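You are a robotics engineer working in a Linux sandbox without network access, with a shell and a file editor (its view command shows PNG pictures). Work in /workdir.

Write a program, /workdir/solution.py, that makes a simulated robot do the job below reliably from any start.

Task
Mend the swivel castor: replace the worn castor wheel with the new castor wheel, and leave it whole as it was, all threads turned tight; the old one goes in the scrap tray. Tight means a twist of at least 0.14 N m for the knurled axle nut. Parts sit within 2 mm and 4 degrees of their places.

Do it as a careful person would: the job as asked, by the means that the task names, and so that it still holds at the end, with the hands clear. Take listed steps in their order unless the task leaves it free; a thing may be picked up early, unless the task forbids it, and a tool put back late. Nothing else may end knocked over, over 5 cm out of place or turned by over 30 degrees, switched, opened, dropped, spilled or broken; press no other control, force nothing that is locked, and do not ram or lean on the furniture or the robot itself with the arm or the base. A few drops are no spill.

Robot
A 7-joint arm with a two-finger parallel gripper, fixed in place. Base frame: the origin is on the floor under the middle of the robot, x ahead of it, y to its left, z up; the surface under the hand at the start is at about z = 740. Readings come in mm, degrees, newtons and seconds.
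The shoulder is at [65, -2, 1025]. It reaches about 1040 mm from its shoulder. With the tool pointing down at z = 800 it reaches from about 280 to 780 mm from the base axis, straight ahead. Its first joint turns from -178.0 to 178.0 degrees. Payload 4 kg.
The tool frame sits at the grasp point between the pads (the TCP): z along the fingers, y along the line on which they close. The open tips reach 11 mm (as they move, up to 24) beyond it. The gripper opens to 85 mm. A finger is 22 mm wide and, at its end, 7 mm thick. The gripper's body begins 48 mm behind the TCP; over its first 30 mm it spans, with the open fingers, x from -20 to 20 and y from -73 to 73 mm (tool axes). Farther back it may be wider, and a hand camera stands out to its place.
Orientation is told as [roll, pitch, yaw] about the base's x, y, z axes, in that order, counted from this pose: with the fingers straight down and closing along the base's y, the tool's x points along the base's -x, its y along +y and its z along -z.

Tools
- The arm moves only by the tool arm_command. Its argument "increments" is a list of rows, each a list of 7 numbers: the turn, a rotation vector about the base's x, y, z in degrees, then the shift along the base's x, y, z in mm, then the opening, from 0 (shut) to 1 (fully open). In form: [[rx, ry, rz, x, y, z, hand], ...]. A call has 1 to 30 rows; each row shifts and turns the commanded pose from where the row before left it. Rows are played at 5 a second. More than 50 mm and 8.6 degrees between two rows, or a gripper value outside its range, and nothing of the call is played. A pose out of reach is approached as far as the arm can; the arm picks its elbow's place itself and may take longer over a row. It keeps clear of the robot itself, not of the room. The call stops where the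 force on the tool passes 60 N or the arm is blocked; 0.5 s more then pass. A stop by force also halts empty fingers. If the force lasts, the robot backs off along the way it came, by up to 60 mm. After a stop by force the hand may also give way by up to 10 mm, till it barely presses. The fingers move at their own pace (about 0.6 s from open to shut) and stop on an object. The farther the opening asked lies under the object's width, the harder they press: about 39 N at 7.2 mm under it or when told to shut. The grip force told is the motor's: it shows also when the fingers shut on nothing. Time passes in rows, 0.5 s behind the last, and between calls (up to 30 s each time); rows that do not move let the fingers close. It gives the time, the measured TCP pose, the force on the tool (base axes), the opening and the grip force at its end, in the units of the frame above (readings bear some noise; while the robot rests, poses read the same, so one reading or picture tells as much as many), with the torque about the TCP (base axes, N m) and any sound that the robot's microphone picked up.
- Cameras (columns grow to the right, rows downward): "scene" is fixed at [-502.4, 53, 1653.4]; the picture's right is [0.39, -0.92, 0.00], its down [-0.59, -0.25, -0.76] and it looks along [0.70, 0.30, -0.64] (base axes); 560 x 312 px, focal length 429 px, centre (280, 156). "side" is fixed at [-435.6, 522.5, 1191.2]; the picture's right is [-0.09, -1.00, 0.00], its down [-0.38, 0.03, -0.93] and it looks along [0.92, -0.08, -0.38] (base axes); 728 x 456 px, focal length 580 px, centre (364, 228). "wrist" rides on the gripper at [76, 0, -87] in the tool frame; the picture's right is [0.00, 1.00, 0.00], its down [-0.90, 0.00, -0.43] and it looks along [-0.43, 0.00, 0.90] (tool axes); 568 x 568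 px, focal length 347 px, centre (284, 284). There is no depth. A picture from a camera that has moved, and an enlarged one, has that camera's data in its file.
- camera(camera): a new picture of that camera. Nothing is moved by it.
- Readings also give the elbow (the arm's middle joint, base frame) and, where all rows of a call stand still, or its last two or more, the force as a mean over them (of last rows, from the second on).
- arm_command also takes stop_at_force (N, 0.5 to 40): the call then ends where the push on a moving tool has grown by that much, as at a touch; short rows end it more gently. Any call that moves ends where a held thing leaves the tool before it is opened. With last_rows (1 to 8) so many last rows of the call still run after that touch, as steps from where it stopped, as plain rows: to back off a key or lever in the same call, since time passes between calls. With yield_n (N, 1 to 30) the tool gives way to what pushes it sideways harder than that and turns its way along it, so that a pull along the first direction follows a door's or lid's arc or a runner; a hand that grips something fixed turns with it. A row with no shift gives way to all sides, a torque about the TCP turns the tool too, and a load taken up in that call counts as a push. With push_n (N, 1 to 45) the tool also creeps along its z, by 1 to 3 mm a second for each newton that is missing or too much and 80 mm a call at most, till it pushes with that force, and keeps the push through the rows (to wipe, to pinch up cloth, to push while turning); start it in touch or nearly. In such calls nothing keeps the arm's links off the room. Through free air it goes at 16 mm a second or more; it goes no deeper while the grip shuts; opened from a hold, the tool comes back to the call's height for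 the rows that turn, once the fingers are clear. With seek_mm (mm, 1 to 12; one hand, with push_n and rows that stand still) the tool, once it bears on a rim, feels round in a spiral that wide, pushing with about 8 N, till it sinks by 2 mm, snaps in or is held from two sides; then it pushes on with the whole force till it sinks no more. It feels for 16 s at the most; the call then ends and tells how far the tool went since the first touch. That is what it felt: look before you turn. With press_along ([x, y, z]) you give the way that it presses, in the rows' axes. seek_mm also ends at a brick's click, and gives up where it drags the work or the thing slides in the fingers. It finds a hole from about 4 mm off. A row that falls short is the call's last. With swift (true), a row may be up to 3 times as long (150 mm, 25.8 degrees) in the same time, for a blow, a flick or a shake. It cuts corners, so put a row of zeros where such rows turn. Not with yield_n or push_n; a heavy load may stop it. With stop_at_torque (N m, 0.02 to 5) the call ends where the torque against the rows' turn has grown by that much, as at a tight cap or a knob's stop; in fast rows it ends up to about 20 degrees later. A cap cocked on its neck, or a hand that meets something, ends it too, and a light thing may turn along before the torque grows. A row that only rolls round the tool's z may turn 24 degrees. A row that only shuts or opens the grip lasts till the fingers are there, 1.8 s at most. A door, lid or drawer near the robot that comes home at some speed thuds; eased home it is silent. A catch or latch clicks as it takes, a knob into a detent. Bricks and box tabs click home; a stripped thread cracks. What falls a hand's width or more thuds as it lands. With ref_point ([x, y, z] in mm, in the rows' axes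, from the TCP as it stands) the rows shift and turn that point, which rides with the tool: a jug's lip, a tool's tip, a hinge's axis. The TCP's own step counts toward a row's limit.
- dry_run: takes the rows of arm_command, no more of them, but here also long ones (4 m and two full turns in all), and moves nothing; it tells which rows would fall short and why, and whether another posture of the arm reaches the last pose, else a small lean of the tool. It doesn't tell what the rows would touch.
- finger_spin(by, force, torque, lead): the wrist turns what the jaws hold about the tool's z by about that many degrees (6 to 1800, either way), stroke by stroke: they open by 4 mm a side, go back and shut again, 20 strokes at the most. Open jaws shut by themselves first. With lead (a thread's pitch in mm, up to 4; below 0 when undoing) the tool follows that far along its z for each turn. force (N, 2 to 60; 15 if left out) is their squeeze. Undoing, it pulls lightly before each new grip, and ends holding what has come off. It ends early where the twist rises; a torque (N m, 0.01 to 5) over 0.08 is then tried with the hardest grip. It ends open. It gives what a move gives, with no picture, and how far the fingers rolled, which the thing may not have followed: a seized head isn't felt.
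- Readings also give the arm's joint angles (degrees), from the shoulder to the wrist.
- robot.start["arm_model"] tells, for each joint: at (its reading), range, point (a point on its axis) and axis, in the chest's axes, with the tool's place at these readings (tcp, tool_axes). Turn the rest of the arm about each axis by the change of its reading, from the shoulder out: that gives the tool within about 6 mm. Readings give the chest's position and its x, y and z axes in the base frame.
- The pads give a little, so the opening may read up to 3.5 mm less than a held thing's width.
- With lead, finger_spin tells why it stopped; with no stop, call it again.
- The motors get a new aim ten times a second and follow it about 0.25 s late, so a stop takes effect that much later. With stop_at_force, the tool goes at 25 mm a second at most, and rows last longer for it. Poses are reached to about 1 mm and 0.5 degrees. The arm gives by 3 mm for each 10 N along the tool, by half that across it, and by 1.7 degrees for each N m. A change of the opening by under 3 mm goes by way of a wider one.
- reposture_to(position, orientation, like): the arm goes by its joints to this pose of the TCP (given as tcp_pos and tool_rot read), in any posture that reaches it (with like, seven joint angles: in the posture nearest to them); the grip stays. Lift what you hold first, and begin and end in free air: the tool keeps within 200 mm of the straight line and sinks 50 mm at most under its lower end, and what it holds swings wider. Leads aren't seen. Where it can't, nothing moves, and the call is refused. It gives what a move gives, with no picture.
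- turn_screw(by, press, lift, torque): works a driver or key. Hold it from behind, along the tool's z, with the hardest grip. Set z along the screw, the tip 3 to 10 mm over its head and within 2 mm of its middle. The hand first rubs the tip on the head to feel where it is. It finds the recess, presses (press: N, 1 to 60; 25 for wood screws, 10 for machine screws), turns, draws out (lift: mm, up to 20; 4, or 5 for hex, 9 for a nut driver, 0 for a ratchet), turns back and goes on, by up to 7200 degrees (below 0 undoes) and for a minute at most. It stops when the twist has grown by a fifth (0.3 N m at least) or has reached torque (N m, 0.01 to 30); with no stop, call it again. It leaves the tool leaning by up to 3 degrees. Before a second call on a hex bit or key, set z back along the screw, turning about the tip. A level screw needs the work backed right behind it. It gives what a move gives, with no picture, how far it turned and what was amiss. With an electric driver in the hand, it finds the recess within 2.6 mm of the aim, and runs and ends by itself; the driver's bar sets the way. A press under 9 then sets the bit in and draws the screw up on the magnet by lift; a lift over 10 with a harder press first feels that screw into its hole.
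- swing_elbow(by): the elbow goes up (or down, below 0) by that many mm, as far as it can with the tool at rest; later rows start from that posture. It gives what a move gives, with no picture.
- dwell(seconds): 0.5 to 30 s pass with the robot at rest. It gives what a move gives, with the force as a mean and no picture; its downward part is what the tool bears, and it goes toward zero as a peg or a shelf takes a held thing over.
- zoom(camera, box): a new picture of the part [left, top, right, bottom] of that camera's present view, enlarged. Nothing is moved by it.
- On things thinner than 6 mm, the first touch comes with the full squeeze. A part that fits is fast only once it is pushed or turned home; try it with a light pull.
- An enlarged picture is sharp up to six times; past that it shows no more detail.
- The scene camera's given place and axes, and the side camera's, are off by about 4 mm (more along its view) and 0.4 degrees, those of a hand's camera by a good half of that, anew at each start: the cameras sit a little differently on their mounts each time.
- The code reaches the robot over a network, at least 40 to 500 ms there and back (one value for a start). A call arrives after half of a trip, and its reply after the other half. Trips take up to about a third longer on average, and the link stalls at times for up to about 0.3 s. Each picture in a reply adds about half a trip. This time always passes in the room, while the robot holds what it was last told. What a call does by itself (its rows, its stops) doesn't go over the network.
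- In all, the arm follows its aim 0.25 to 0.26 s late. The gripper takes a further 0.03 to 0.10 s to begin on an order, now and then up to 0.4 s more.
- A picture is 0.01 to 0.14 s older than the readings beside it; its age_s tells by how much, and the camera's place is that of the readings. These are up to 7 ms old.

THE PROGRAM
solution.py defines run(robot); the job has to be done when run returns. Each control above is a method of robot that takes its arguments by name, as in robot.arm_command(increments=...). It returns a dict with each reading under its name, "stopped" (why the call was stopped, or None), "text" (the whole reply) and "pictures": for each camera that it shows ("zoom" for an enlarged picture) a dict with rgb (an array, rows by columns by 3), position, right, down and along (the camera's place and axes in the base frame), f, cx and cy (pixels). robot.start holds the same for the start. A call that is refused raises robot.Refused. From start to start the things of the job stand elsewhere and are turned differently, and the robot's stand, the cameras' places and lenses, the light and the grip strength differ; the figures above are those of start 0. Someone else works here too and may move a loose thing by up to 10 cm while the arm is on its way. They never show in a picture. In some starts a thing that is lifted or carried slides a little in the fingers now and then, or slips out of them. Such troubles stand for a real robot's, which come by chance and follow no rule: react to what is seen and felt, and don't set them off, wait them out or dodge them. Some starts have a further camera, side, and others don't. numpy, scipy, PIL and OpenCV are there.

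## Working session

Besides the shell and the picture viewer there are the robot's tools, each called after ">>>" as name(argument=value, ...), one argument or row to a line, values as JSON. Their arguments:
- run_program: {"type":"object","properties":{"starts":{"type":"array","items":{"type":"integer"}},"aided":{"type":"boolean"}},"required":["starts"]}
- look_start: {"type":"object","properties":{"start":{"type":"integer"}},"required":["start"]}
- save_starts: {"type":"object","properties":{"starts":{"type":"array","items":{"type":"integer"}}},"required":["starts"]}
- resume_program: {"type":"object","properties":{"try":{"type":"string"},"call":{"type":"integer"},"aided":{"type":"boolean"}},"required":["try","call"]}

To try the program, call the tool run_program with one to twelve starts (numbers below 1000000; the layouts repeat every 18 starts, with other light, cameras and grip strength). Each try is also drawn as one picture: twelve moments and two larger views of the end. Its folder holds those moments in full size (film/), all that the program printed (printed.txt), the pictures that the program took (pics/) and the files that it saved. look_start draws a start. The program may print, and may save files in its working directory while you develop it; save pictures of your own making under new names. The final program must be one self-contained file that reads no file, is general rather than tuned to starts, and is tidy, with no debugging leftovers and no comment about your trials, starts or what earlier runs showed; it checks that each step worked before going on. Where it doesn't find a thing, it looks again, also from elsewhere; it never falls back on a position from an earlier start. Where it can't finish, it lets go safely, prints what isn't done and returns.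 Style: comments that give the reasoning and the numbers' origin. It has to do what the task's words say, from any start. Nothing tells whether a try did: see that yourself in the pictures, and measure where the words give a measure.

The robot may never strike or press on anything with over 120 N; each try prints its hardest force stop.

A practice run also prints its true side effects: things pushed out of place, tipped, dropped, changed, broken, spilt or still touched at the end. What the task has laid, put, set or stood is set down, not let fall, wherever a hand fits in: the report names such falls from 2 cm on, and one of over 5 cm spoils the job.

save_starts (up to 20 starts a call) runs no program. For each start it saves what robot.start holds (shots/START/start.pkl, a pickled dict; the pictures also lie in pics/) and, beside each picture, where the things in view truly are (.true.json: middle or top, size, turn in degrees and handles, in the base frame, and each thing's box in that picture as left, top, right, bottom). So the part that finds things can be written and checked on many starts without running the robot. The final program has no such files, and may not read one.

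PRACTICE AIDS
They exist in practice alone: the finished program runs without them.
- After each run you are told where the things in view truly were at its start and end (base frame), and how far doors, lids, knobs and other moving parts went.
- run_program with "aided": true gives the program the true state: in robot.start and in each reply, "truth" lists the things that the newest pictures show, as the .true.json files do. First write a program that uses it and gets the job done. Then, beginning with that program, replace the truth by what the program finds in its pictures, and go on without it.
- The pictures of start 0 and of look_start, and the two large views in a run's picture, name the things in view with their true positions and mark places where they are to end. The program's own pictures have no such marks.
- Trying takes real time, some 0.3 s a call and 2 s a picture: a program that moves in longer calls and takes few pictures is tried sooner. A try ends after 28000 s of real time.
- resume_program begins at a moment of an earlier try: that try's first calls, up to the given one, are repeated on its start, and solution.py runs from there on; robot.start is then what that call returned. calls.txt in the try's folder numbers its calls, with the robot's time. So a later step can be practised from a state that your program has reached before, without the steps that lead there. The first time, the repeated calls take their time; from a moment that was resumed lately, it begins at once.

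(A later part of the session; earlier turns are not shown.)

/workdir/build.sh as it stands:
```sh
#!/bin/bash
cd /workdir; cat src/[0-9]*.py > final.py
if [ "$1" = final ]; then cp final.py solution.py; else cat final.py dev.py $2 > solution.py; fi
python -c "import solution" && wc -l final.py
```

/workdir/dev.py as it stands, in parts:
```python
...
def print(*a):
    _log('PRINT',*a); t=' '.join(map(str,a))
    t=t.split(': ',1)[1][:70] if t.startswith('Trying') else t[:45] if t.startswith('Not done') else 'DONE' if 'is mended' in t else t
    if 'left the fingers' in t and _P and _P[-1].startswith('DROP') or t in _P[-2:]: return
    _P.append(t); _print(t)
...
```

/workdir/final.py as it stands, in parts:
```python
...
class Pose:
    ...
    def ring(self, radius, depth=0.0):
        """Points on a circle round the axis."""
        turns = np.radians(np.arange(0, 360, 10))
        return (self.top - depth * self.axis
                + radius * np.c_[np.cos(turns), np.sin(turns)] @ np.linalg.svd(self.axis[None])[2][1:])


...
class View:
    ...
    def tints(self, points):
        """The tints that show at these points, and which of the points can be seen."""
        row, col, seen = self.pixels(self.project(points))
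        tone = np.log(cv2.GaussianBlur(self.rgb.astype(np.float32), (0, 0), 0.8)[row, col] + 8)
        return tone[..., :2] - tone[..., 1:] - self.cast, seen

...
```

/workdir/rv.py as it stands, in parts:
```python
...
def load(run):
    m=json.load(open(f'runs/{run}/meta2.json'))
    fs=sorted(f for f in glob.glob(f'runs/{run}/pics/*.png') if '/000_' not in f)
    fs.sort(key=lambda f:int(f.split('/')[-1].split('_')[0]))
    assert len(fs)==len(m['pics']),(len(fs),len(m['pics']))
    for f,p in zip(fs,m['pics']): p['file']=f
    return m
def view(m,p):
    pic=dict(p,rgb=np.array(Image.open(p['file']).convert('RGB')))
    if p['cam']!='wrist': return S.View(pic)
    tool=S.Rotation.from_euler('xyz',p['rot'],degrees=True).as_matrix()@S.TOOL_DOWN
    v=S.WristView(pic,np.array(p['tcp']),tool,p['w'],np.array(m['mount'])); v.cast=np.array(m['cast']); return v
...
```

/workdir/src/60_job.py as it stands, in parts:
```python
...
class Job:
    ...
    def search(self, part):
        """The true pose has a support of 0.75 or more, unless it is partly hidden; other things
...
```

```bash
cd /workdir && cat src/30_vision.py src/40_colour.py
```

```text
# ---------------------------------------------------------------------------- pictures

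EDGE_BINS = 8           # edge directions that are told apart
CELL = 2.0              # mm per cell of a plan
TINT_SLACK = 0.15       # what light and camera leave of an error in a tint


def tint_error(tints, tint):
    """How far tints are from the given one, which glare may pale and shade may deepen by 30 %.
    Strong tints vary more than greys do, so their errors count less."""
    tint = np.array(tint)
    depth = np.clip(tints @ tint / (tint @ tint), 0.7, 1.3)
    return np.linalg.norm(tints - depth[..., None] * tint, axis=-1) / (1 + length(tint))


class View:
    """A picture and the camera that took it."""

    def __init__(self, picture):
        self.rgb = np.asarray(picture["rgb"], np.uint8)
        self.f = float(picture["f"])
        self.centre = np.array([picture["cx"], picture["cy"]], float)
        self.place = np.array(picture["position"], float)
        self.axes = np.array([picture["right"], picture["down"], picture["along"]], float).T
        self.clear = np.ones(self.rgb.shape[:2], np.uint8)      # 0 where the hand is in the way
        self.cast = np.zeros(2)
        self._slopes = self._gaps = None

    def project(self, points):
        local = (points - self.place) @ self.axes
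        return self.centre + self.f * local[..., :2] / np.maximum(local[..., 2:], 1.0)

    def scale(self, point):
        """Pixels per mm at that point."""
        return self.f / max((point - self.place) @ self.axes[:, 2], 1.0)

    def pixels(self, uv):
        """Rows and columns of picture points, and which of them can be seen."""
        height, width = self.clear.shape
        u, v = np.rint(uv[..., 0]).astype(int), np.rint(uv[..., 1]).astype(int)
        col, row = np.clip(u, 2, width - 3), np.clip(v, 2, height - 3)
        return row, col, (u == col) & (v == row) & (self.clear[row, col] > 0)

    def hide(self, points):
        """Marks the convex body with these corners as being in the way."""
        cv2.fillConvexPoly(self.clear, cv2.convexHull(self.project(points).astype(np.int32)), 0)

    def tints(self, points):
        """The tints that show at these points, and which of the points can be seen."""
        row, col, seen = self.pixels(self.project(points))
        tone = np.log(cv2.GaussianBlur(self.rgb.astype(np.float32), (0, 0), 0.8)[row, col] + 8)
        return tone[..., :2] - tone[..., 1:] - self.cast, seen

    def slopes(self):
        """Gradients of log colour (an edge in shade counts like one in light), and the least
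        slope that stands out from the grain."""
        if self._slopes is None:
            tone = cv2.GaussianBlur(np.log(self.rgb.astype(np.float32) + 25), (0, 0), 1.2)
            gx, gy = cv2.Sobel(tone, -1, 1, 0) / 8, cv2.Sobel(tone, -1, 0, 1) / 8
            grain = np.percentile(np.sqrt((gx ** 2 + gy ** 2).sum(-1)), 35)
            self._slopes = gx, gy, max(0.010, 3 * float(grain))
        return self._slopes

    def gaps(self):
        """For each direction, every pixel's distance to the next edge of about that direction."""
        if self._gaps is None:
            gx, gy, least = self.slopes()
            edges = cv2.Canny((gx * 1e4).astype(np.int16), (gy * 1e4).astype(np.int16),
                              least * 6e3, least * 1e4, L2gradient=True) > 0
            across = np.arctan2(2 * (gx * gy).sum(-1), (gx ** 2 - gy ** 2).sum(-1)) / 2
            self._gaps = np.empty((EDGE_BINS,) + edges.shape, np.float32)
            for k in range(EDGE_BINS):
                alike = np.abs(np.sin(across - k * math.pi / EDGE_BINS)) < 0.4
                others = ~(edges & alike & (self.clear > 0))
                self._gaps[k] = cv2.distanceTransform(others.astype(np.uint8), cv2.DIST_L2, 3)
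        return self._gaps

    def snap(self, uv, normal, reach):
        """Moves points along their normals to a strong, near edge; tells which found one."""
        gx, gy, least = self.slopes()
        steps = np.arange(-reach - 0.5, reach + 0.75, 0.5)
        grid = (uv[:, None] + steps[:, None] * normal[:, None]).astype(np.float32)
        gx, gy = (cv2.remap(g, grid, None, cv2.INTER_LINEAR) for g in (gx, gy))
        nx, ny = normal[:, None, :1], normal[:, None, 1:]
        slope = np.linalg.norm(gx * nx + gy * ny, axis=-1)
        askew = np.linalg.norm(gx * ny - gy * nx, axis=-1)[:, 1:-1]
        mid = slope[:, 1:-1]
        peak = (mid >= slope[:, :-2]) & (mid > slope[:, 2:]) & (mid > least) & (askew < 0.5 * mid)
        merit = peak * np.sqrt(mid) * np.exp(-0.5 * (steps[1:-1] / (0.6 * reach)) ** 2)
        each, best = np.arange(len(uv)), merit.argmax(1)
        a, b, c = (slope[each, best + k] for k in range(3))
        shift = steps[best + 1] + 0.25 * (a - c) / np.minimum(a - 2 * b + c, -1e-9)
        found = (merit[each, best] > 0) & self.pixels(uv)[2]
        return uv + np.where(found, shift, 0)[:, None] * normal, found


class WristView(View):
    """A wrist picture. Its camera is placed from the tool's pose and the mount's measured
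    error, because the place given with the picture is a few mm off."""

    def __init__(self, picture, tcp, tool, opening, mount):
        super().__init__(picture)
        self.tcp, self.tool, self.stated_f = tcp, tool, self.f
        self.remount(mount)
        for block in hand_blocks(opening):
            if block[..., 2].min() > WRIST_PLACE[2]:
                self.hide(tcp + block.reshape(-1, 3) @ tool.T)

    def remount(self, mount):
        """mount: the camera's shift (mm) and turn (degrees) from its stated place, in tool axes,
        and the error of its focal length (per cent)."""
        self.f = self.stated_f * (1 + mount[6] / 100)
        self.place = self.tcp + self.tool @ (WRIST_PLACE + mount[:3])
        self.axes = self.tool @ rotation(mount[3:6]) @ WRIST_AXES


# ---------------------------------------------------------------------------- poses from edges

def edge_points(edges, step):
    """Rows of (radius, depth, rounding, bearing, straight?), every `step` degrees along the edges."""
    return np.array([(radius, depth, rounding, math.radians(bearing), False)
                     for radius, depth, rounding, (first, last) in edges
                     for bearing in np.arange(step / 2 - 180, 180, step)
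                     if first <= abs(bearing) <= last])


def outline(view, points, top, axis):
    """Where edge points show in the picture, and their normals there, for one pose or many."""
    radius, depth, rounding, bearing, straight = (column[:, None] for column in points.T)
    top, axis = top[..., None, :], axis[..., None, :]
    aside = unit(np.cross(axis, view.place - top))
    near = np.cross(aside, axis)
    along = np.cos(bearing) * aside - np.sin(bearing) * near
    spot = top + (radius - rounding) * (np.cos(bearing) * near + np.sin(bearing) * aside) - depth * axis
    # A rounded edge shows where the line of sight grazes it.
    spot = spot + rounding * unit(np.cross(along, view.place - spot))
    uv = view.project(spot)
    run = unit(view.project(spot + 0.1 * np.where(straight, axis, along)) - uv)
    return uv, np.stack([-run[..., 1], run[..., 0]], -1)


def misses(view, points, tops, axes, slack):
    """For each pose and point: 0 if it lies on an edge of the picture, 1 if none is within `slack`
    pixels, 0.5 if it can't be seen; and whether it can be seen."""
    uv, normal = outline(view, points, tops, axes)
    row, col, seen = view.pixels(uv)
    direction = np.rint(np.arctan2(normal[..., 1], normal[..., 0]) * EDGE_BINS / math.pi)
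    gap = view.gaps()[direction.astype(int) % EDGE_BINS, row, col]
    return np.where(seen, np.minimum(gap / slack, 1), 0.5), seen


def misfit(view, points, tops, axes, slack):
    return misses(view, points, tops, axes, slack)[0].mean(-1)


def polish(view, edges, pose, freedoms):
    """Least squares on sub-pixel edges. Of x, y, z and two tilts, the first `freedoms` may change."""
    points = edge_points(edges, 4)
    sideways = np.linalg.svd(pose.axis[None])[2][1:]

    def posed(x):
        x = np.pad(x, (0, 5 - freedoms))
        return pose.top + x[:3], unit(pose.axis + np.radians(x[3:]) @ sideways)

    def errors(x):
        return ((outline(view, points, *posed(x))[0] - target) * normal).sum(1)[found]

    x, scale = np.zeros(freedoms), view.scale(pose.top)
    for reach in (0.6, 0.4, 0.3):
        uv, normal = outline(view, points, *posed(x))
        target, found = view.snap(uv, normal, max(2.0, reach * scale))
        if found.sum() < 20:
            return Pose(pose.top, pose.axis)
        x = least_squares(errors, x, loss="cauchy", f_scale=0.7).x
    hits = np.sum(np.abs(errors(x)) < max(0.9, 0.15 * scale))
    return Pose(*posed(x), hits / max(view.pixels(uv)[2].sum(), 0.5 * len(points)))


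def fit(view, edges, guess, shift, rise=0.0, lean=0.0):
    """The pose that best explains the picture's edges: up to `shift` mm beside the guess, `rise`
    mm along the line of sight and `lean` degrees off its axis. Random poses are scored and
    the best ones bred in ever finer steps, since concentric edges give many false optima."""
    rng = np.random.default_rng(0)
    points, scale, level = edge_points(edges, 15), view.scale(guess.top), not (rise or lean)
    sight = unit(view.place - guess.top)

    def vary(tops, axes, copies, shift, rise, lean):
        count = (len(tops), copies)
        move = rng.uniform(-1, 1, count + (3,)) * [shift, shift, 0]
        move += rng.uniform(-rise, rise, count + (1,)) * sight
        tip = rng.uniform(-1, 1, count + (3,)) * math.tan(math.radians(lean))
        move[:, 0] = tip[:, 0] = 0                  # the parent stays in the race
        return tops[:, None] + move, unit(axes[:, None] + np.cross(tip, axes[:, None]))

    size = points[:, 0].max()
    slack = max(1.2, shift / 10) if level else max(2.0, size / 10)
    tops, axes = (a[0] for a in vary(guess.top[None], guess.axis[None],
                                     1500 if level else 4000, shift, rise, lean))
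    cost = misfit(view, points, tops, axes, slack * scale)
    for keep in (12, 6, 3) if level else (40, 28, 18, 12, 8, 6, 5):
        best = np.argsort(cost)[:keep]
        # Steps in depth and lean that move the outline about as far as the sideways steps do.
        step = 0.6 * slack
        tops, axes = vary(tops[best], axes[best], 40, step, min(rise, step * view.f / scale / size),
                          min(lean, math.degrees(1.5 * step / size)))
        cost = misfit(view, points, tops, axes, max(slack * scale, 2.0))
        each, best = np.arange(keep), cost.argmin(1)
        tops, axes, cost = tops[each, best], axes[each, best], cost[each, best]
        slack *= 0.55 if level else 0.72
    freedoms = 5 if lean else 3 if rise else 2
    poses = [polish(view, edges, Pose(tops[k], axes[k]), freedoms) for k in np.argsort(cost)[:3]]
    return max(poses, key=lambda pose: pose.support)


@lru_cache
def both_sides(part):
    """Edge points of the part as seen from above and from below, each with its straight flanks."""
    radius, top, foot = max(ring[1:] for ring in part.body)
    depths = np.linspace(top, foot, 4 + round(6 * (foot - top) / radius))[2:-2]
    return [np.vstack([edge_points(edges, 15)]
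                      + [(radius, depth, 0, side * math.pi / 2, True) for depth in flank for side in (-1, 1)])
            for edges, flank in ((part.edges, depths), (part.underside or part.edges, part.height - depths))]


def evidence(views, part, middles, axes, slack):
    """For each pose, how many of the part's edge points the views bear out, and how many they should."""
    hits, due = np.zeros((2, len(axes)))
    for view, (sign, points) in product(views, zip((1, -1), both_sides(part))):
        facing = sign * (unit(view.place - middles) * axes).sum(1)
        these = facing > 0
        normals = sign * axes[these]
        miss, seen = misses(view, points, middles[these] + part.height / 2 * normals, normals,
                            max(slack * view.scale(middles[0]), 2.5))
        # The inner circles of a face fade out as it turns edge-on.
        fade = np.clip(4 * facing[these, None] - 0.5, 0, 1)
        weight = np.where(points[:, 0] < 0.85 * part.radius, fade, 1)
        hits[these] += (weight * seen * (1 - miss ** 2)).sum(1)
        due[these] += (weight * np.where(seen, 1, 0.3)).sum(1)      # else poses out of sight would win
    return hits, due + 10               # a few points may fit by chance


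def fit_fallen(views, part, places, ground):
    """The part's pose, whichever way up it lies, with its middle near one of the places and none
    of it below the ground. Upright, overturned, rolling and leaning poses are bred apart, since
    the coarse scores of such different outlines can't be compared."""
    rng = np.random.default_rng(0)

    def score(middles, axes, slack):
        hits, due = np.hstack([evidence(views, part, middles[k:k + 500], axes[k:k + 500], slack)
                               for k in range(0, len(axes), 500)])          # in lots, to spare memory
        return hits / due * (middles[:, 2] - stature(part, axes) > ground - 3 - slack)

    anyhow = unit(rng.normal(size=(round(600 * part.radius), 3)))
    winners = []
    for axes in (np.tile(UP, (2500, 1)), np.tile(-UP, (2500, 1)), unit(anyhow[:6000] * [1, 1, 0]), anyhow):
        slack = max(3.0, part.radius / 6)
        middles = rng.choice(places, len(axes))
        middles[:, 2] = np.maximum(middles[:, 2], ground + stature(part, axes))
        merit = score(middles, axes, slack)
        for keep in (60, 40, 25, 16, 10, 6, 4, 3, 3, 3):
            best, step = np.argsort(-merit)[:keep], rng.uniform(-0.6, 0.6, (2, keep, 30, 3)) * slack
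            step[:, :, 0] = 0                       # the parent stays in the race
            middles = middles[best, None] + step[0] * [1, 1, 2]
            axes = unit(axes[best, None] + step[1] * 1.5 / part.radius)
            merit = score(middles.reshape(-1, 3), axes.reshape(-1, 3), max(slack, 0.8)).reshape(keep, -1)
            each, best = np.arange(keep), merit.argmax(1)
            middles, axes, merit = middles[each, best], axes[each, best], merit[each, best]
            slack *= 0.72
        winners.append((middles[merit.argmax()], axes[merit.argmax()]))
    middles, axes = np.array(winners).swapaxes(0, 1)
    hits, due = evidence(views, part, middles, axes, 0.8)
    best = np.argmax(hits - 0.5 * due)              # of two poses that fit, the one that explains more
    axis = -axes[best] if axes[best, 2] < 0 and not part.underside else axes[best]
    return Pose(middles[best] + part.height / 2 * axis, axis, hits[best] / due[best])


# ---------------------------------------------------------------------------- places from colour

def disc(radius):
    span = np.arange(-int(radius), int(radius) + 1)
    return (np.hypot(*np.meshgrid(span, span)) <= radius).astype(np.float32)


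def sums(values, kernel):
    return cv2.filter2D(values.astype(np.float32), -1, kernel, borderType=cv2.BORDER_CONSTANT)


def plan(centre, half):
    """A level square grid of points; a picture sampled at them is a view from straight above."""
    span = np.arange(-half, half + 1, CELL)
    return centre + np.dstack([*np.meshgrid(span, span), np.zeros((len(span), len(span)))])


def colour_cast(views, centre):
    """A camera's error of tint. Round the castor, wood is what shows most."""
    samples = [view.tints(plan(centre, 160)) for view in views]
    tints = np.vstack([tints[seen] + view.cast for view, (tints, seen) in zip(views, samples)])
    wood = np.median(tints, 0)
    for _ in range(3):
        wood = np.median(tints[np.linalg.norm(tints - wood, axis=1) < TINT_SLACK], 0)
    return wood - WOOD


def bare_wood(views, points):
    """Which points of a plan show wood from any side; from the others it may be hidden or in glare."""
    samples = [view.tints(points) for view in views]
    bare = np.any([seen & (tint_error(tints, WOOD) < TINT_SLACK / 2) for tints, seen in samples], axis=0)
    return cv2.medianBlur(bare.astype(np.uint8), 5) > 0         # scratches aren't things


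def peaks(score, points, spacing, least, count):
    """The points of the highest separate maxima, best first."""
    found = []
    while len(found) < count and score.max() > least:
        found.append(points[np.unravel_index(score.argmax(), score.shape)])
        score = np.where(np.linalg.norm(points - found[-1], axis=-1) < spacing, least, score)
    return found


def blobs(view, tint, radius, points, allowed=True):
    """The points of a plan that show a patch of that tint and radius."""
    tints, seen = view.tints(points)
    off = tint_error(tints, tint)
    mine = seen & (off < TINT_SLACK) & (off < tint_error(tints, WOOD))
    inner, outer = disc(radius / CELL), disc((radius + 12) / CELL)
    inside = sums(mine, inner)
    around = (sums(mine, outer) - inside) / (outer.sum() - inner.sum())
    return peaks(allowed * (inside / inner.sum() - around), points, 1.5 * radius, 0.08, 3)


def find_tray(views, centre, half):
    """The middle of the square that covers most yellow and least else; hidden parts don't count."""
    points, votes = plan(centre, half), 0
    for view in views:
        tints, seen = view.tints(points)
        off = tint_error(tints, YELLOW)
        votes = votes + seen * np.where((off < TINT_SLACK) & (off < tint_error(tints, WOOD)), 1, -1)
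    x, y = plan(np.zeros(3), 108)[..., :2].T           # 108 mm holds the half diagonal
    squares = [np.maximum(abs(x * math.cos(a) + y * math.sin(a)), abs(y * math.cos(a) - x * math.sin(a)))
               < TRAY_SIDE / 2 for a in np.radians(np.arange(0, 90, 5))]
    score = np.max([sums(np.sign(votes), square / square.sum()) for square in squares], axis=0)
    found = peaks(score, points, TRAY_SIDE, 0.15, 1)
    return found[0] if found else None


def clearance(free):
    """Each plan cell's distance to the next cell that isn't free."""
    return cv2.distanceTransform(np.pad(free, 1).astype(np.uint8), cv2.DIST_L2, 5)[1:-1, 1:-1] * CELL
```

```bash
cd /workdir && cat src/50_arm.py dev.py; cat L.sh K.sh rv.py
```

```text
# ---------------------------------------------------------------------------- arm and cameras

class Arm:
    """Moves to absolute poses. Rows are steps from the commanded pose, which is never told and
    differs from the measured one by up to 3 mm, so it is estimated with a small Kalman filter."""

    def __init__(self, robot):
        self.robot = robot
        self.held, self.held_width = None, 0.0
        self.read(robot.start)
        self.reset_aim()
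        self.hand = min(self.opening / FULL_OPENING, 1.0)

    def read(self, reply):
        self.reply = reply
        self.tcp = np.array(reply["tcp_pos"], float)
        self.tool = Rotation.from_euler("xyz", reply["tool_rot"], degrees=True).as_matrix() @ TOOL_DOWN
        self.opening = reply["gripper_width"]
        self.last_joint = reply["joint angles"][6]

    def reset_aim(self):
        self.aim, self.aim_tool, self.variance = self.tcp, self.tool, 25.0

    def check_hold(self):
        """The pads give by up to 3.5 mm; jaws that are further shut have lost the part."""
        if self.held and self.opening < self.held_width - 4:
            part, self.held = self.held, None
            raise Setback(f"the {part.name} has left the fingers")

    def rows(self, start, end, speed):
        """The rows for a straight move between two poses, each a TCP and a tool orientation."""
        shift = end[0] - start[0]
        turn = Rotation.from_matrix(end[1] @ start[1].T).as_rotvec(degrees=True)
        if abs(turn[2]) > 30 and abs(self.last_joint + turn[2] - azimuth(end[0]) + azimuth(start[0])) > 180:
            turn *= 1 - 360 / length(turn)          # the short way would pass the last joint's stop
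        count = max(1, math.ceil(5 * length(shift) / speed), math.ceil(length(turn) / 8))
        return [[float(v) for v in (*turn / count, *shift / count, self.hand)]] * count

    def move(self, tcp, tool=None, speed=200, force=None, over=None):
        """Goes to the pose: straight, or up to the height `over`, across and down. With `force` it
        goes slowly, ends at a touch and tells if there was one."""
        tool = self.aim_tool if tool is None else tool
        path = [(self.aim, self.aim_tool), (tcp, tool)]
        if over is not None and apart(self.aim, tcp) > 20:
            # Each corner comes twice, for a row of rest that keeps the arm from cutting it.
            corners = [(within_reach(at_height(p, max(p[2], over)), 5), r) for p, r in path]
            path[1:1] = [corners[0], corners[0], corners[1], corners[1]]
        speed, guard = (min(speed, 25), {"stop_at_force": force}) if force else (speed, {})
        rows = [row for leg in zip(path, path[1:]) for row in self.rows(*leg, speed)]
        for done in range(0, len(rows), 30):
            self.read(self.robot.arm_command(increments=rows[done:done + 30], **guard))
            stop = self.reply["stopped"]
            if stop or "out of reach" in self.reply["text"]:
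                self.reset_aim()
                if "left the tool" in self.reply["text"]:
                    self.rest()
                self.check_hold()
                if stop and force:
                    return True
                raise Setback(f"the arm stopped short: {stop or 'out of reach'}")
        self.aim, self.aim_tool = tcp, tool
        if length(self.reply["contact_force"]) < 6:         # a loaded arm is bent off its aim
            # Slow moves end about 0.35 mm from their aim, quick ones about 1.2 mm.
            gain = self.variance / (self.variance + (0.12 if force else 1.5))
            self.variance = self.variance * (1 - gain) + 0.02
            self.aim = tcp + gain * (self.tcp - tcp)
            off = Rotation.from_matrix(self.tool @ tool.T).as_rotvec(degrees=True)
            self.aim_tool = rotation(gain * off) @ tool
        self.check_hold()
        if not force:
            self.raise_elbow()
        return False

    def unwind(self, tcp, last_joint):
        """Goes by the joints to an upright pose, with the shoulder facing it and the elbow up. The arm
        may start with its shoulder turned backwards, where its first joint has little travel left."""
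        angles = Rotation.from_matrix(pointing_down(tcp, last_joint) @ TOOL_DOWN).as_euler("xyz", degrees=True)
        self.read(self.robot.reposture_to(position=tcp.tolist(), orientation=angles.tolist(),
                                          like=[azimuth(tcp), 20, 0, 80, 0, 80, float(last_joint)]))
        self.reset_aim()

    def raise_elbow(self):
        """Left alone, the elbow swings out about as far as the wrist goes sideways, and a wall may
        stand there."""
        sideways = unit(np.cross(UP, self.tcp - WRIST_BACK * self.tool[:, 2] - SHOULDER))
        if abs((self.reply["elbow"] - SHOULDER) @ sideways) > 70:
            self.read(self.robot.swing_elbow(by=300))

    def lean(self, tcp, tool):
        """A move that changes the tool's lean, in steps between which the elbow is raised."""
        for left in range(1 + int(angle(self.aim_tool[:, 2], tool[:, 2]) / 15), 0, -1):
            turn = Rotation.from_matrix(tool @ self.aim_tool.T).as_rotvec(degrees=True)
            self.move(self.aim + (tcp - self.aim) / left, rotation(turn / left) @ self.aim_tool)

    def travel(self, tcp, tool):
        """Goes to a pose, leaning or not, high over the table; it turns and crosses while upright."""
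        self.rise(tcp[2])
        self.move(within_reach(tcp, 15), straightened(tool))
        self.lean(tcp, tool)

    def settle(self, tcp, tool=None):
        """Feels its way to a nearby pose, to within the 1 mm that the parts' chamfers take up."""
        for _ in range(4):
            if self.move(tcp, tool, force=6):
                raise Setback("the hand met something")
            if length(self.tcp - tcp) < 0.8 and self.variance < 0.1:
                return

    def rise(self, z):
        """Ends upright, and at least that high."""
        above = at_height(self.aim, max(self.aim[2], z))
        if lean_of(self.aim_tool) > 5:
            self.move(above, speed=100)
            self.lean(within_reach(above, 15), straightened(self.aim_tool))
        elif self.aim[2] < z - 3:
            self.move(within_reach(above, 5))

    def jaws(self, opening):
        self.hand = opening / FULL_OPENING
        self.read(self.robot.arm_command(increments=[[0.0] * 6 + [self.hand]] * 3))
        if self.reply["stopped"]:
            self.reset_aim()

    def rest(self):
        """Waits till the arm has stopped creeping, so that the readings hold for a picture."""
        for _ in range(4):
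            before = self.tcp
            self.read(self.robot.dwell(seconds=0.5))
            if length(self.tcp - before) < 0.25:
                return

    def spin(self, by, **how):
        """Turns the nut; tells why that ended, if it ended early."""
        self.read(self.robot.finger_spin(by=by, **how))
        self.reset_aim()
        self.hand = min(self.opening / FULL_OPENING, 1.0)
        return self.reply["stopped"] or ""

    def twist(self, by):
        """Turns the hand clockwise, as seen from above, and tells the torque that opposes it."""
        rows = [[0, 0, -by, 0, 0, 0, self.hand]] + [[0, 0, 0, 0, 0, 0, self.hand]] * 2
        self.read(self.robot.arm_command(increments=rows))
        self.aim_tool = rotation(-by * UP) @ self.aim_tool
        return self.reply["torque"][2]


class Eyes:
    def __init__(self, robot, arm):
        self.robot, self.arm = robot, arm
        self.mount = np.zeros(7)
        self.frames = robot.start["pictures"]
        self.cast = np.zeros(2)

    def view(self, camera, picture):
        if camera != "wrist":
            return View(picture)
        view = WristView(picture, self.arm.tcp, self.arm.tool, self.arm.opening, self.mount)
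        view.cast = self.cast
        return view

    def picture(self, camera="wrist"):
        self.arm.rest()
        return self.view(camera, self.robot.camera(camera=camera)["pictures"][camera])

    def close_up(self, point, half, camera="wrist"):
        """An enlarged picture that spans `half` mm to each side of the point."""
        self.arm.rest()
        frame = self.view(camera, self.frames[camera])
        size = np.array(frame.clear.shape[::-1])
        span = size * np.clip(2 * half * frame.scale(point) / size.min(), 1 / 6, 1)     # sharp up to 6 times
        corner = np.clip(frame.project(point) - span / 2, 0, size - span)
        box = [int(round(v)) for v in (*corner, *(corner + span))]
        return self.view(camera, self.robot.zoom(camera=camera, box=box)["pictures"]["zoom"])

    def calibrate(self, views, top, felt=False):
        """Finds the wrist camera's mount and the cap's place such that all views agree, and returns
        that place. Pictures alone can't tell the camera's height from the cap's; a felt one can."""
        def errors(x):
            rows = [x[:3] / 2.5, x[3:6] / 0.25,         # the stated errors of the mount
                    [x[6] / 0.5, (x[9] - top[2]) / (0.05 if felt else 30)]]
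            for view, pixel, scale in zip(views, pixels, scales):
                view.remount(x[:7])
                # A fit and the arm's reading are good to about 0.15 mm sideways and 0.2 % in size.
                rows += [(view.project(x[7:]) - pixel) / scale / 0.15, [(view.scale(x[7:]) / scale - 1) / 0.002]]
            return np.concatenate(rows)

        x = np.r_[self.mount, top]
        for shift in (12, 2):
            # The cap marks the axle; the wheel has play on it, but being larger it tells the size.
            castors = [fit(view, CASTOR_EDGES, Pose(x[7:], UP), shift, shift) for view in views]
            scales = [view.scale(castor.top) for view, castor in zip(views, castors)]
            pixels = [view.project(fit(view, CAP.edges, castor, 1).top) for view, castor in zip(views, castors)]
            x = least_squares(errors, x, loss="soft_l1", f_scale=2.0).x
        if np.percentile(np.abs(errors(x)), 80) > 3:
            raise Setback("the views of the cap don't agree")
        self.mount = x[:7]
        return x[7:]




# ======== DEV ONLY
import json as _json, time as _time, traceback as _tb, pickle as _pk
np.set_printoptions(precision=2, suppress=True, linewidth=200)
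_LOG=[]; _T={}; _META=[]
def _log(*a): _LOG.append(' '.join(str(x) for x in a))
_SKIP=("joints allow a turn about the tool's z of",'clock','tcp_pos','tool_rot','contact_force','torque','gripper_width','finger_force','joint angles','elbow','chest position','chest axes','mean force')
_N={'hub cap':'hub cap','axle nut':'knurled axle nut','thread guard':'thread guard','bearing':'wheel bearing','worn wheel':'worn castor wheel','new wheel':'new castor wheel'}
def _do(s,name,k): return getattr(s.r,name)(**k)
class _Proxy:
    def __init__(s,r): s.r=r; s.start=r.start; s.Refused=r.Refused; s.n=0; s.ff=0; s.last=r.start
    def __getattr__(s,name):
        def call(**k):
            import sys
            f=sys._getframe(1); who=[]
            while f and f.f_code.co_name not in('succeeds','run'): who.append(f.f_code.co_name); f=f.f_back
            r=_do(s,name,k); s.n+=1
            for t in r.get('truth') or []: _T[t['name']]=t
            who='<'.join(w for w in who if w[0]!='<')
            if 'tcp_pos' in r:
                s.last=r; s.ff=max(s.ff,r['finger_force'])
                extra=[l[:150] for l in r['text'].split('\n') if l.split(':')[0] not in _SKIP]
                _log(s.n,who,r['clock'],r['tcp_pos'],r['tool_rot'],'F',r.get('mean force',r['contact_force']),'Tz',r['torque'][2],'w',r['gripper_width'],r['finger_force'],'j7',r['joint angles'][6],'E',np.round(r['elbow'][:2]).astype(int),extra or '')
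            elif r.get('pictures'):
                for cam,c in r['pictures'].items():
                    _META.append(dict({a:(v.tolist() if hasattr(v,'tolist') else v) for a,v in c.items() if a!='rgb'},n=s.n,who=who,cam=k.get('camera'),tcp=s.last['tcp_pos'],rot=s.last['tool_rot'],w=s.last['gripper_width'],truth=r.get('truth'),text=r['text'][:200]))
                _log(s.n,who,name,k)
            else: _log(s.n,who,name,r['text'][:300])
            return r
        return call
_sight=sight
def sight(view,part,guess,*a,**k):
    p=_sight(view,part,guess,*a,**k); t=_T.get(_N[part.name],{}); q=_FIT[0]
    _log('      sight',part.name,a,'OK' if p else 'no','sup %.2f'%q.support,q.top,'tilt %.1f'%q.tilt,'| truth',t.get('centre'),t.get('foot_top_z'),t.get('tilt'))
    return p
_fit=fit; _FIT=[None]
def fit(view,edges,*a,**k):
    p=_FIT[0]=_fit(view,edges,*a,**k)
    if edges is CASTOR_EDGES: _log('      castor %.2f'%p.support,p.top)
    return p
_ft=find_tray
def find_tray(*a):
    p=_ft(*a); _log('      tray',p,_T.get('castor scrap',{}).get('top')); return p
_cal=Eyes.calibrate
def _c(s,*a,**k):
    p=_cal(s,*a,**k); _log('      cal',p,s.mount,_T.get('hub cap',{}).get('centre')); return p
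Eyes.calibrate=_c
_J=[]; _ji=Job.__init__
def _i(s,r): _J.append(s); _ji(s,r)
Job.__init__=_i
_print=print
_P=[]
def print(*a):
    _log('PRINT',*a); t=' '.join(map(str,a))
    t=t.split(': ',1)[1][:70] if t.startswith('Trying') else t[:45] if t.startswith('Not done') else 'DONE' if 'is mended' in t else t
    if 'left the fingers' in t and _P and _P[-1].startswith('DROP') or t in _P[-2:]: return
    _P.append(t); _print(t)
_ff=fit_fallen
def fit_fallen(views,part,places,ground):
    t0=_time.time(); p=_ff(views,part,places,ground); t=_T.get(_N[part.name],{})
    _META[-1]['fallen']=dict(part=part.name,places=places[:3000].round(1).tolist())
    _log('      fallen',part.name,'sup %.2f'%p.support,p.middle(part),'tilt %.0f'%p.tilt,'| truth',t.get('centre'),t.get('tilt'),'%.0fs'%(_time.time()-t0)); return p
_b=Job.best
def _best(s,part,grips):
    g=_b(s,part,grips)
    if g and (g.cost>0 or not g.plain): _log('      grip',g.plain,g.tcp,'z',g.tool[:,2],'x',g.tool[:,0],'lean %.0f w %.0f cost %.1f crowd %.1f'%(lean_of(g.tool),g.width,g.cost,s.crowding(part,g)))
    return g
Job.best=_best
_run=run
def run(robot):
    p=_Proxy(robot)
    try: _run(p)
    except Exception: print(_tb.format_exc()[-700:])
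    finally:
        open('log.txt','w').write('\n'.join(_LOG)+'\n'); j=_J[0]
        _json.dump(dict(pics=_META,mount=j.eyes.mount.tolist(),cast=j.eyes.cast.tolist(),top=j.top.tolist()),open('meta2.json','w'))
        if j.relief is not None: cv2.imwrite('map.png',(j.relief*2).astype(np.uint8))
        _print('calls',p.n,'clock',p.last['clock'],'grip',p.ff)
#!/bin/bash
# L.sh run : compact log
grep -v -E "^[0-9]* (rest|close_up)" runs/$1/log.txt | sed 's/the force on the tool changed.*/FORCE/; s/<put_on//; s/<take_off//; s/<travel<visit//; s/| truth/|/' | cut -c1-${2:-200}
#!/bin/bash
# K.sh run : only key events
./L.sh $1 400 | grep -v -E "circle<|picture<|raise_elbow|lean<|travel<|settle<|move<rise" | sed -E 's/<locate//; s/ Tz [-0-9.]+//; s/ j7 [-0-9.]+ E \[[^]]*\]//; s/stopped in row [0-9]+: //; s/; the commanded pose.*//' | cut -c1-${2:-170}
# dev: load the views of a run
import json,glob,numpy as np,cv2
from PIL import Image
import final as S
np.set_printoptions(precision=2,suppress=True,linewidth=200)
def load(run):
    m=json.load(open(f'runs/{run}/meta2.json'))
    fs=sorted(f for f in glob.glob(f'runs/{run}/pics/*.png') if '/000_' not in f)
    fs.sort(key=lambda f:int(f.split('/')[-1].split('_')[0]))
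    assert len(fs)==len(m['pics']),(len(fs),len(m['pics']))
    for f,p in zip(fs,m['pics']): p['file']=f
    return m
def view(m,p):
    pic=dict(p,rgb=np.array(Image.open(p['file']).convert('RGB')))
    if p['cam']!='wrist': return S.View(pic)
    tool=S.Rotation.from_euler('xyz',p['rot'],degrees=True).as_matrix()@S.TOOL_DOWN
    v=S.WristView(pic,np.array(p['tcp']),tool,p['w'],np.array(m['mount'])); v.cast=np.array(m['cast']); return v
def draw(v,items,size=568):
    im=v.rgb.copy()
    for edges,pose,c in items:
        uv,_=S.outline(v,S.edge_points(edges,6),pose.top,pose.axis)
        for u in uv: cv2.circle(im,tuple(int(round(a*16)) for a in u),16,c,-1,cv2.LINE_AA,4)
    return cv2.resize(im,(size,int(size*im.shape[0]/im.shape[1])),interpolation=cv2.INTER_AREA)
def save(ims,cols,f='/tmp/m.png'):
    while len(ims)%cols: ims.append(ims[0]*0)
    Image.fromarray(np.vstack([np.hstack(ims[i:i+cols]) for i in range(0,len(ims),cols)])).save(f)
def truth(p,name):
    for t in p['truth'] or []:
        if t['name']==name: return t
```

```bash
cd /workdir && ls runs | tail -40 | tr '\n' ' '; cat > x1.py <<'E'
import sys,json,glob,re
from rv import *
for run in sorted(r.split('/')[1] for r in glob.glob('runs/02[6-9]*')+glob.glob('runs/030*')):
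    try: m=load(run)
    except Exception as e: continue
    top=np.array(m['top'])
    sv=[p for p in m['pics'] if p['who']=='close_up<survey'][:3]
    ex=[p for p in m['pics'] if 'examine' in p['who'] and 'map_table' in p['who']][-3:]
    l=[x for x in open(f'runs/{run}/log.txt') if 'fallen new wheel' in x]
    if not l or len(ex)<3: continue
    l=[x for x in l if float(x.split('sup ')[1][:4])>0.72][0]
    mid=np.array(re.search(r'\[([^]]*)\]',l).group(1).split(),float)
    def w(ps,pose):
        out=[]
        for p in ps:
            t,s=view(m,p).tints(pose.ring(44,3)); out.append(t[s].sum(1))
        return [np.median(o) for o in out], np.median(np.concatenate(out))
    a=w(sv,S.Pose(top-28.7*S.UP,S.UP)); b=w(ex,S.Pose(mid+14*S.UP,S.UP))
    print(run,np.array(a[0]),np.array(b[0]),'diff %.2f'%(a[1]-b[1]),l.split('sup ')[1][:4])
E
./build.sh && python x1.py
```

```text
025_start200 025_start201 025_start202 025_start203 025_start204 025_start205 025_start206 025_start207 025_start208 025_start209 025_start210 025_start211 028_start201 028_start202 028_start205 028_start210 028_start300 028_start302 028_start311 028_start315 029_start100 029_start101 029_start102 029_start103 029_start104 029_start105 029_start106 029_start107 029_start108 029_start109 030_start100 030_start101 030_start102 030_start103 030_start104 030_start105 030_start106 030_start107 030_start108 030_start109 1459 final.py
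029_start100 [0.15 0.14 0.15] [-0.03 -0.03 -0.03] diff 0.18 0.79
029_start101 [0.24 0.24 0.24] [0.04 0.04 0.04] diff 0.20 0.79
029_start102 [0.24 0.24 0.25] [0.04 0.04 0.04] diff 0.21 0.77
029_start103 [0.15 0.16 0.15] [-0.01 -0.01 -0.01] diff 0.16 0.79
029_start104 [0.16 0.17 0.17] [-0.01 -0.01 -0.01] diff 0.18 0.81
029_start105 [0.24 0.24 0.23] [0.05 0.05 0.05] diff 0.18 0.81
029_start106 [0.22 0.22 0.22] [0.03 0.03 0.03] diff 0.19 0.80
029_start107 [0.14 0.14 0.14] [-0.04 -0.04 -0.04] diff 0.18 0.79
029_start108 [0.18 0.18 0.18] [-0.02 -0.01 -0.01] diff 0.19 0.76
029_start109 [0.15 0.15 0.14] [-0.05 -0.05 -0.05] diff 0.20 0.79
030_start100 [0.15 0.14 0.16] [-0.03 -0.03 -0.03] diff 0.18 0.78
030_start101 [0.24 0.23 0.23] [0.04 0.04 0.04] diff 0.20 0.79
030_start102 [0.24 0.25 0.25] [0.04 0.04 0.04] diff 0.20 0.80
030_start103 [0.15 0.15 0.15] [-0.01 -0.01 -0.01] diff 0.16 0.79
030_start104 [0.17 0.17 0.17] [-0.   -0.01 -0.01] diff 0.17 0.78
030_start105 [0.24 0.24 0.23] [0.05 0.05 0.05] diff 0.18 0.79
030_start106 [0.22 0.22 0.22] [0.04 0.04 0.04] diff 0.18 0.81
030_start107 [0.14 0.14 0.14] [-0.04 -0.04 -0.04] diff 0.18 0.81
030_start108 [0.18 0.18 0.18] [ 0. -0.  0.] diff 0.18 0.75
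030_start109 [0.15 0.14 0.14] [-0.05 -0.05 -0.05] diff 0.20 0.79
```

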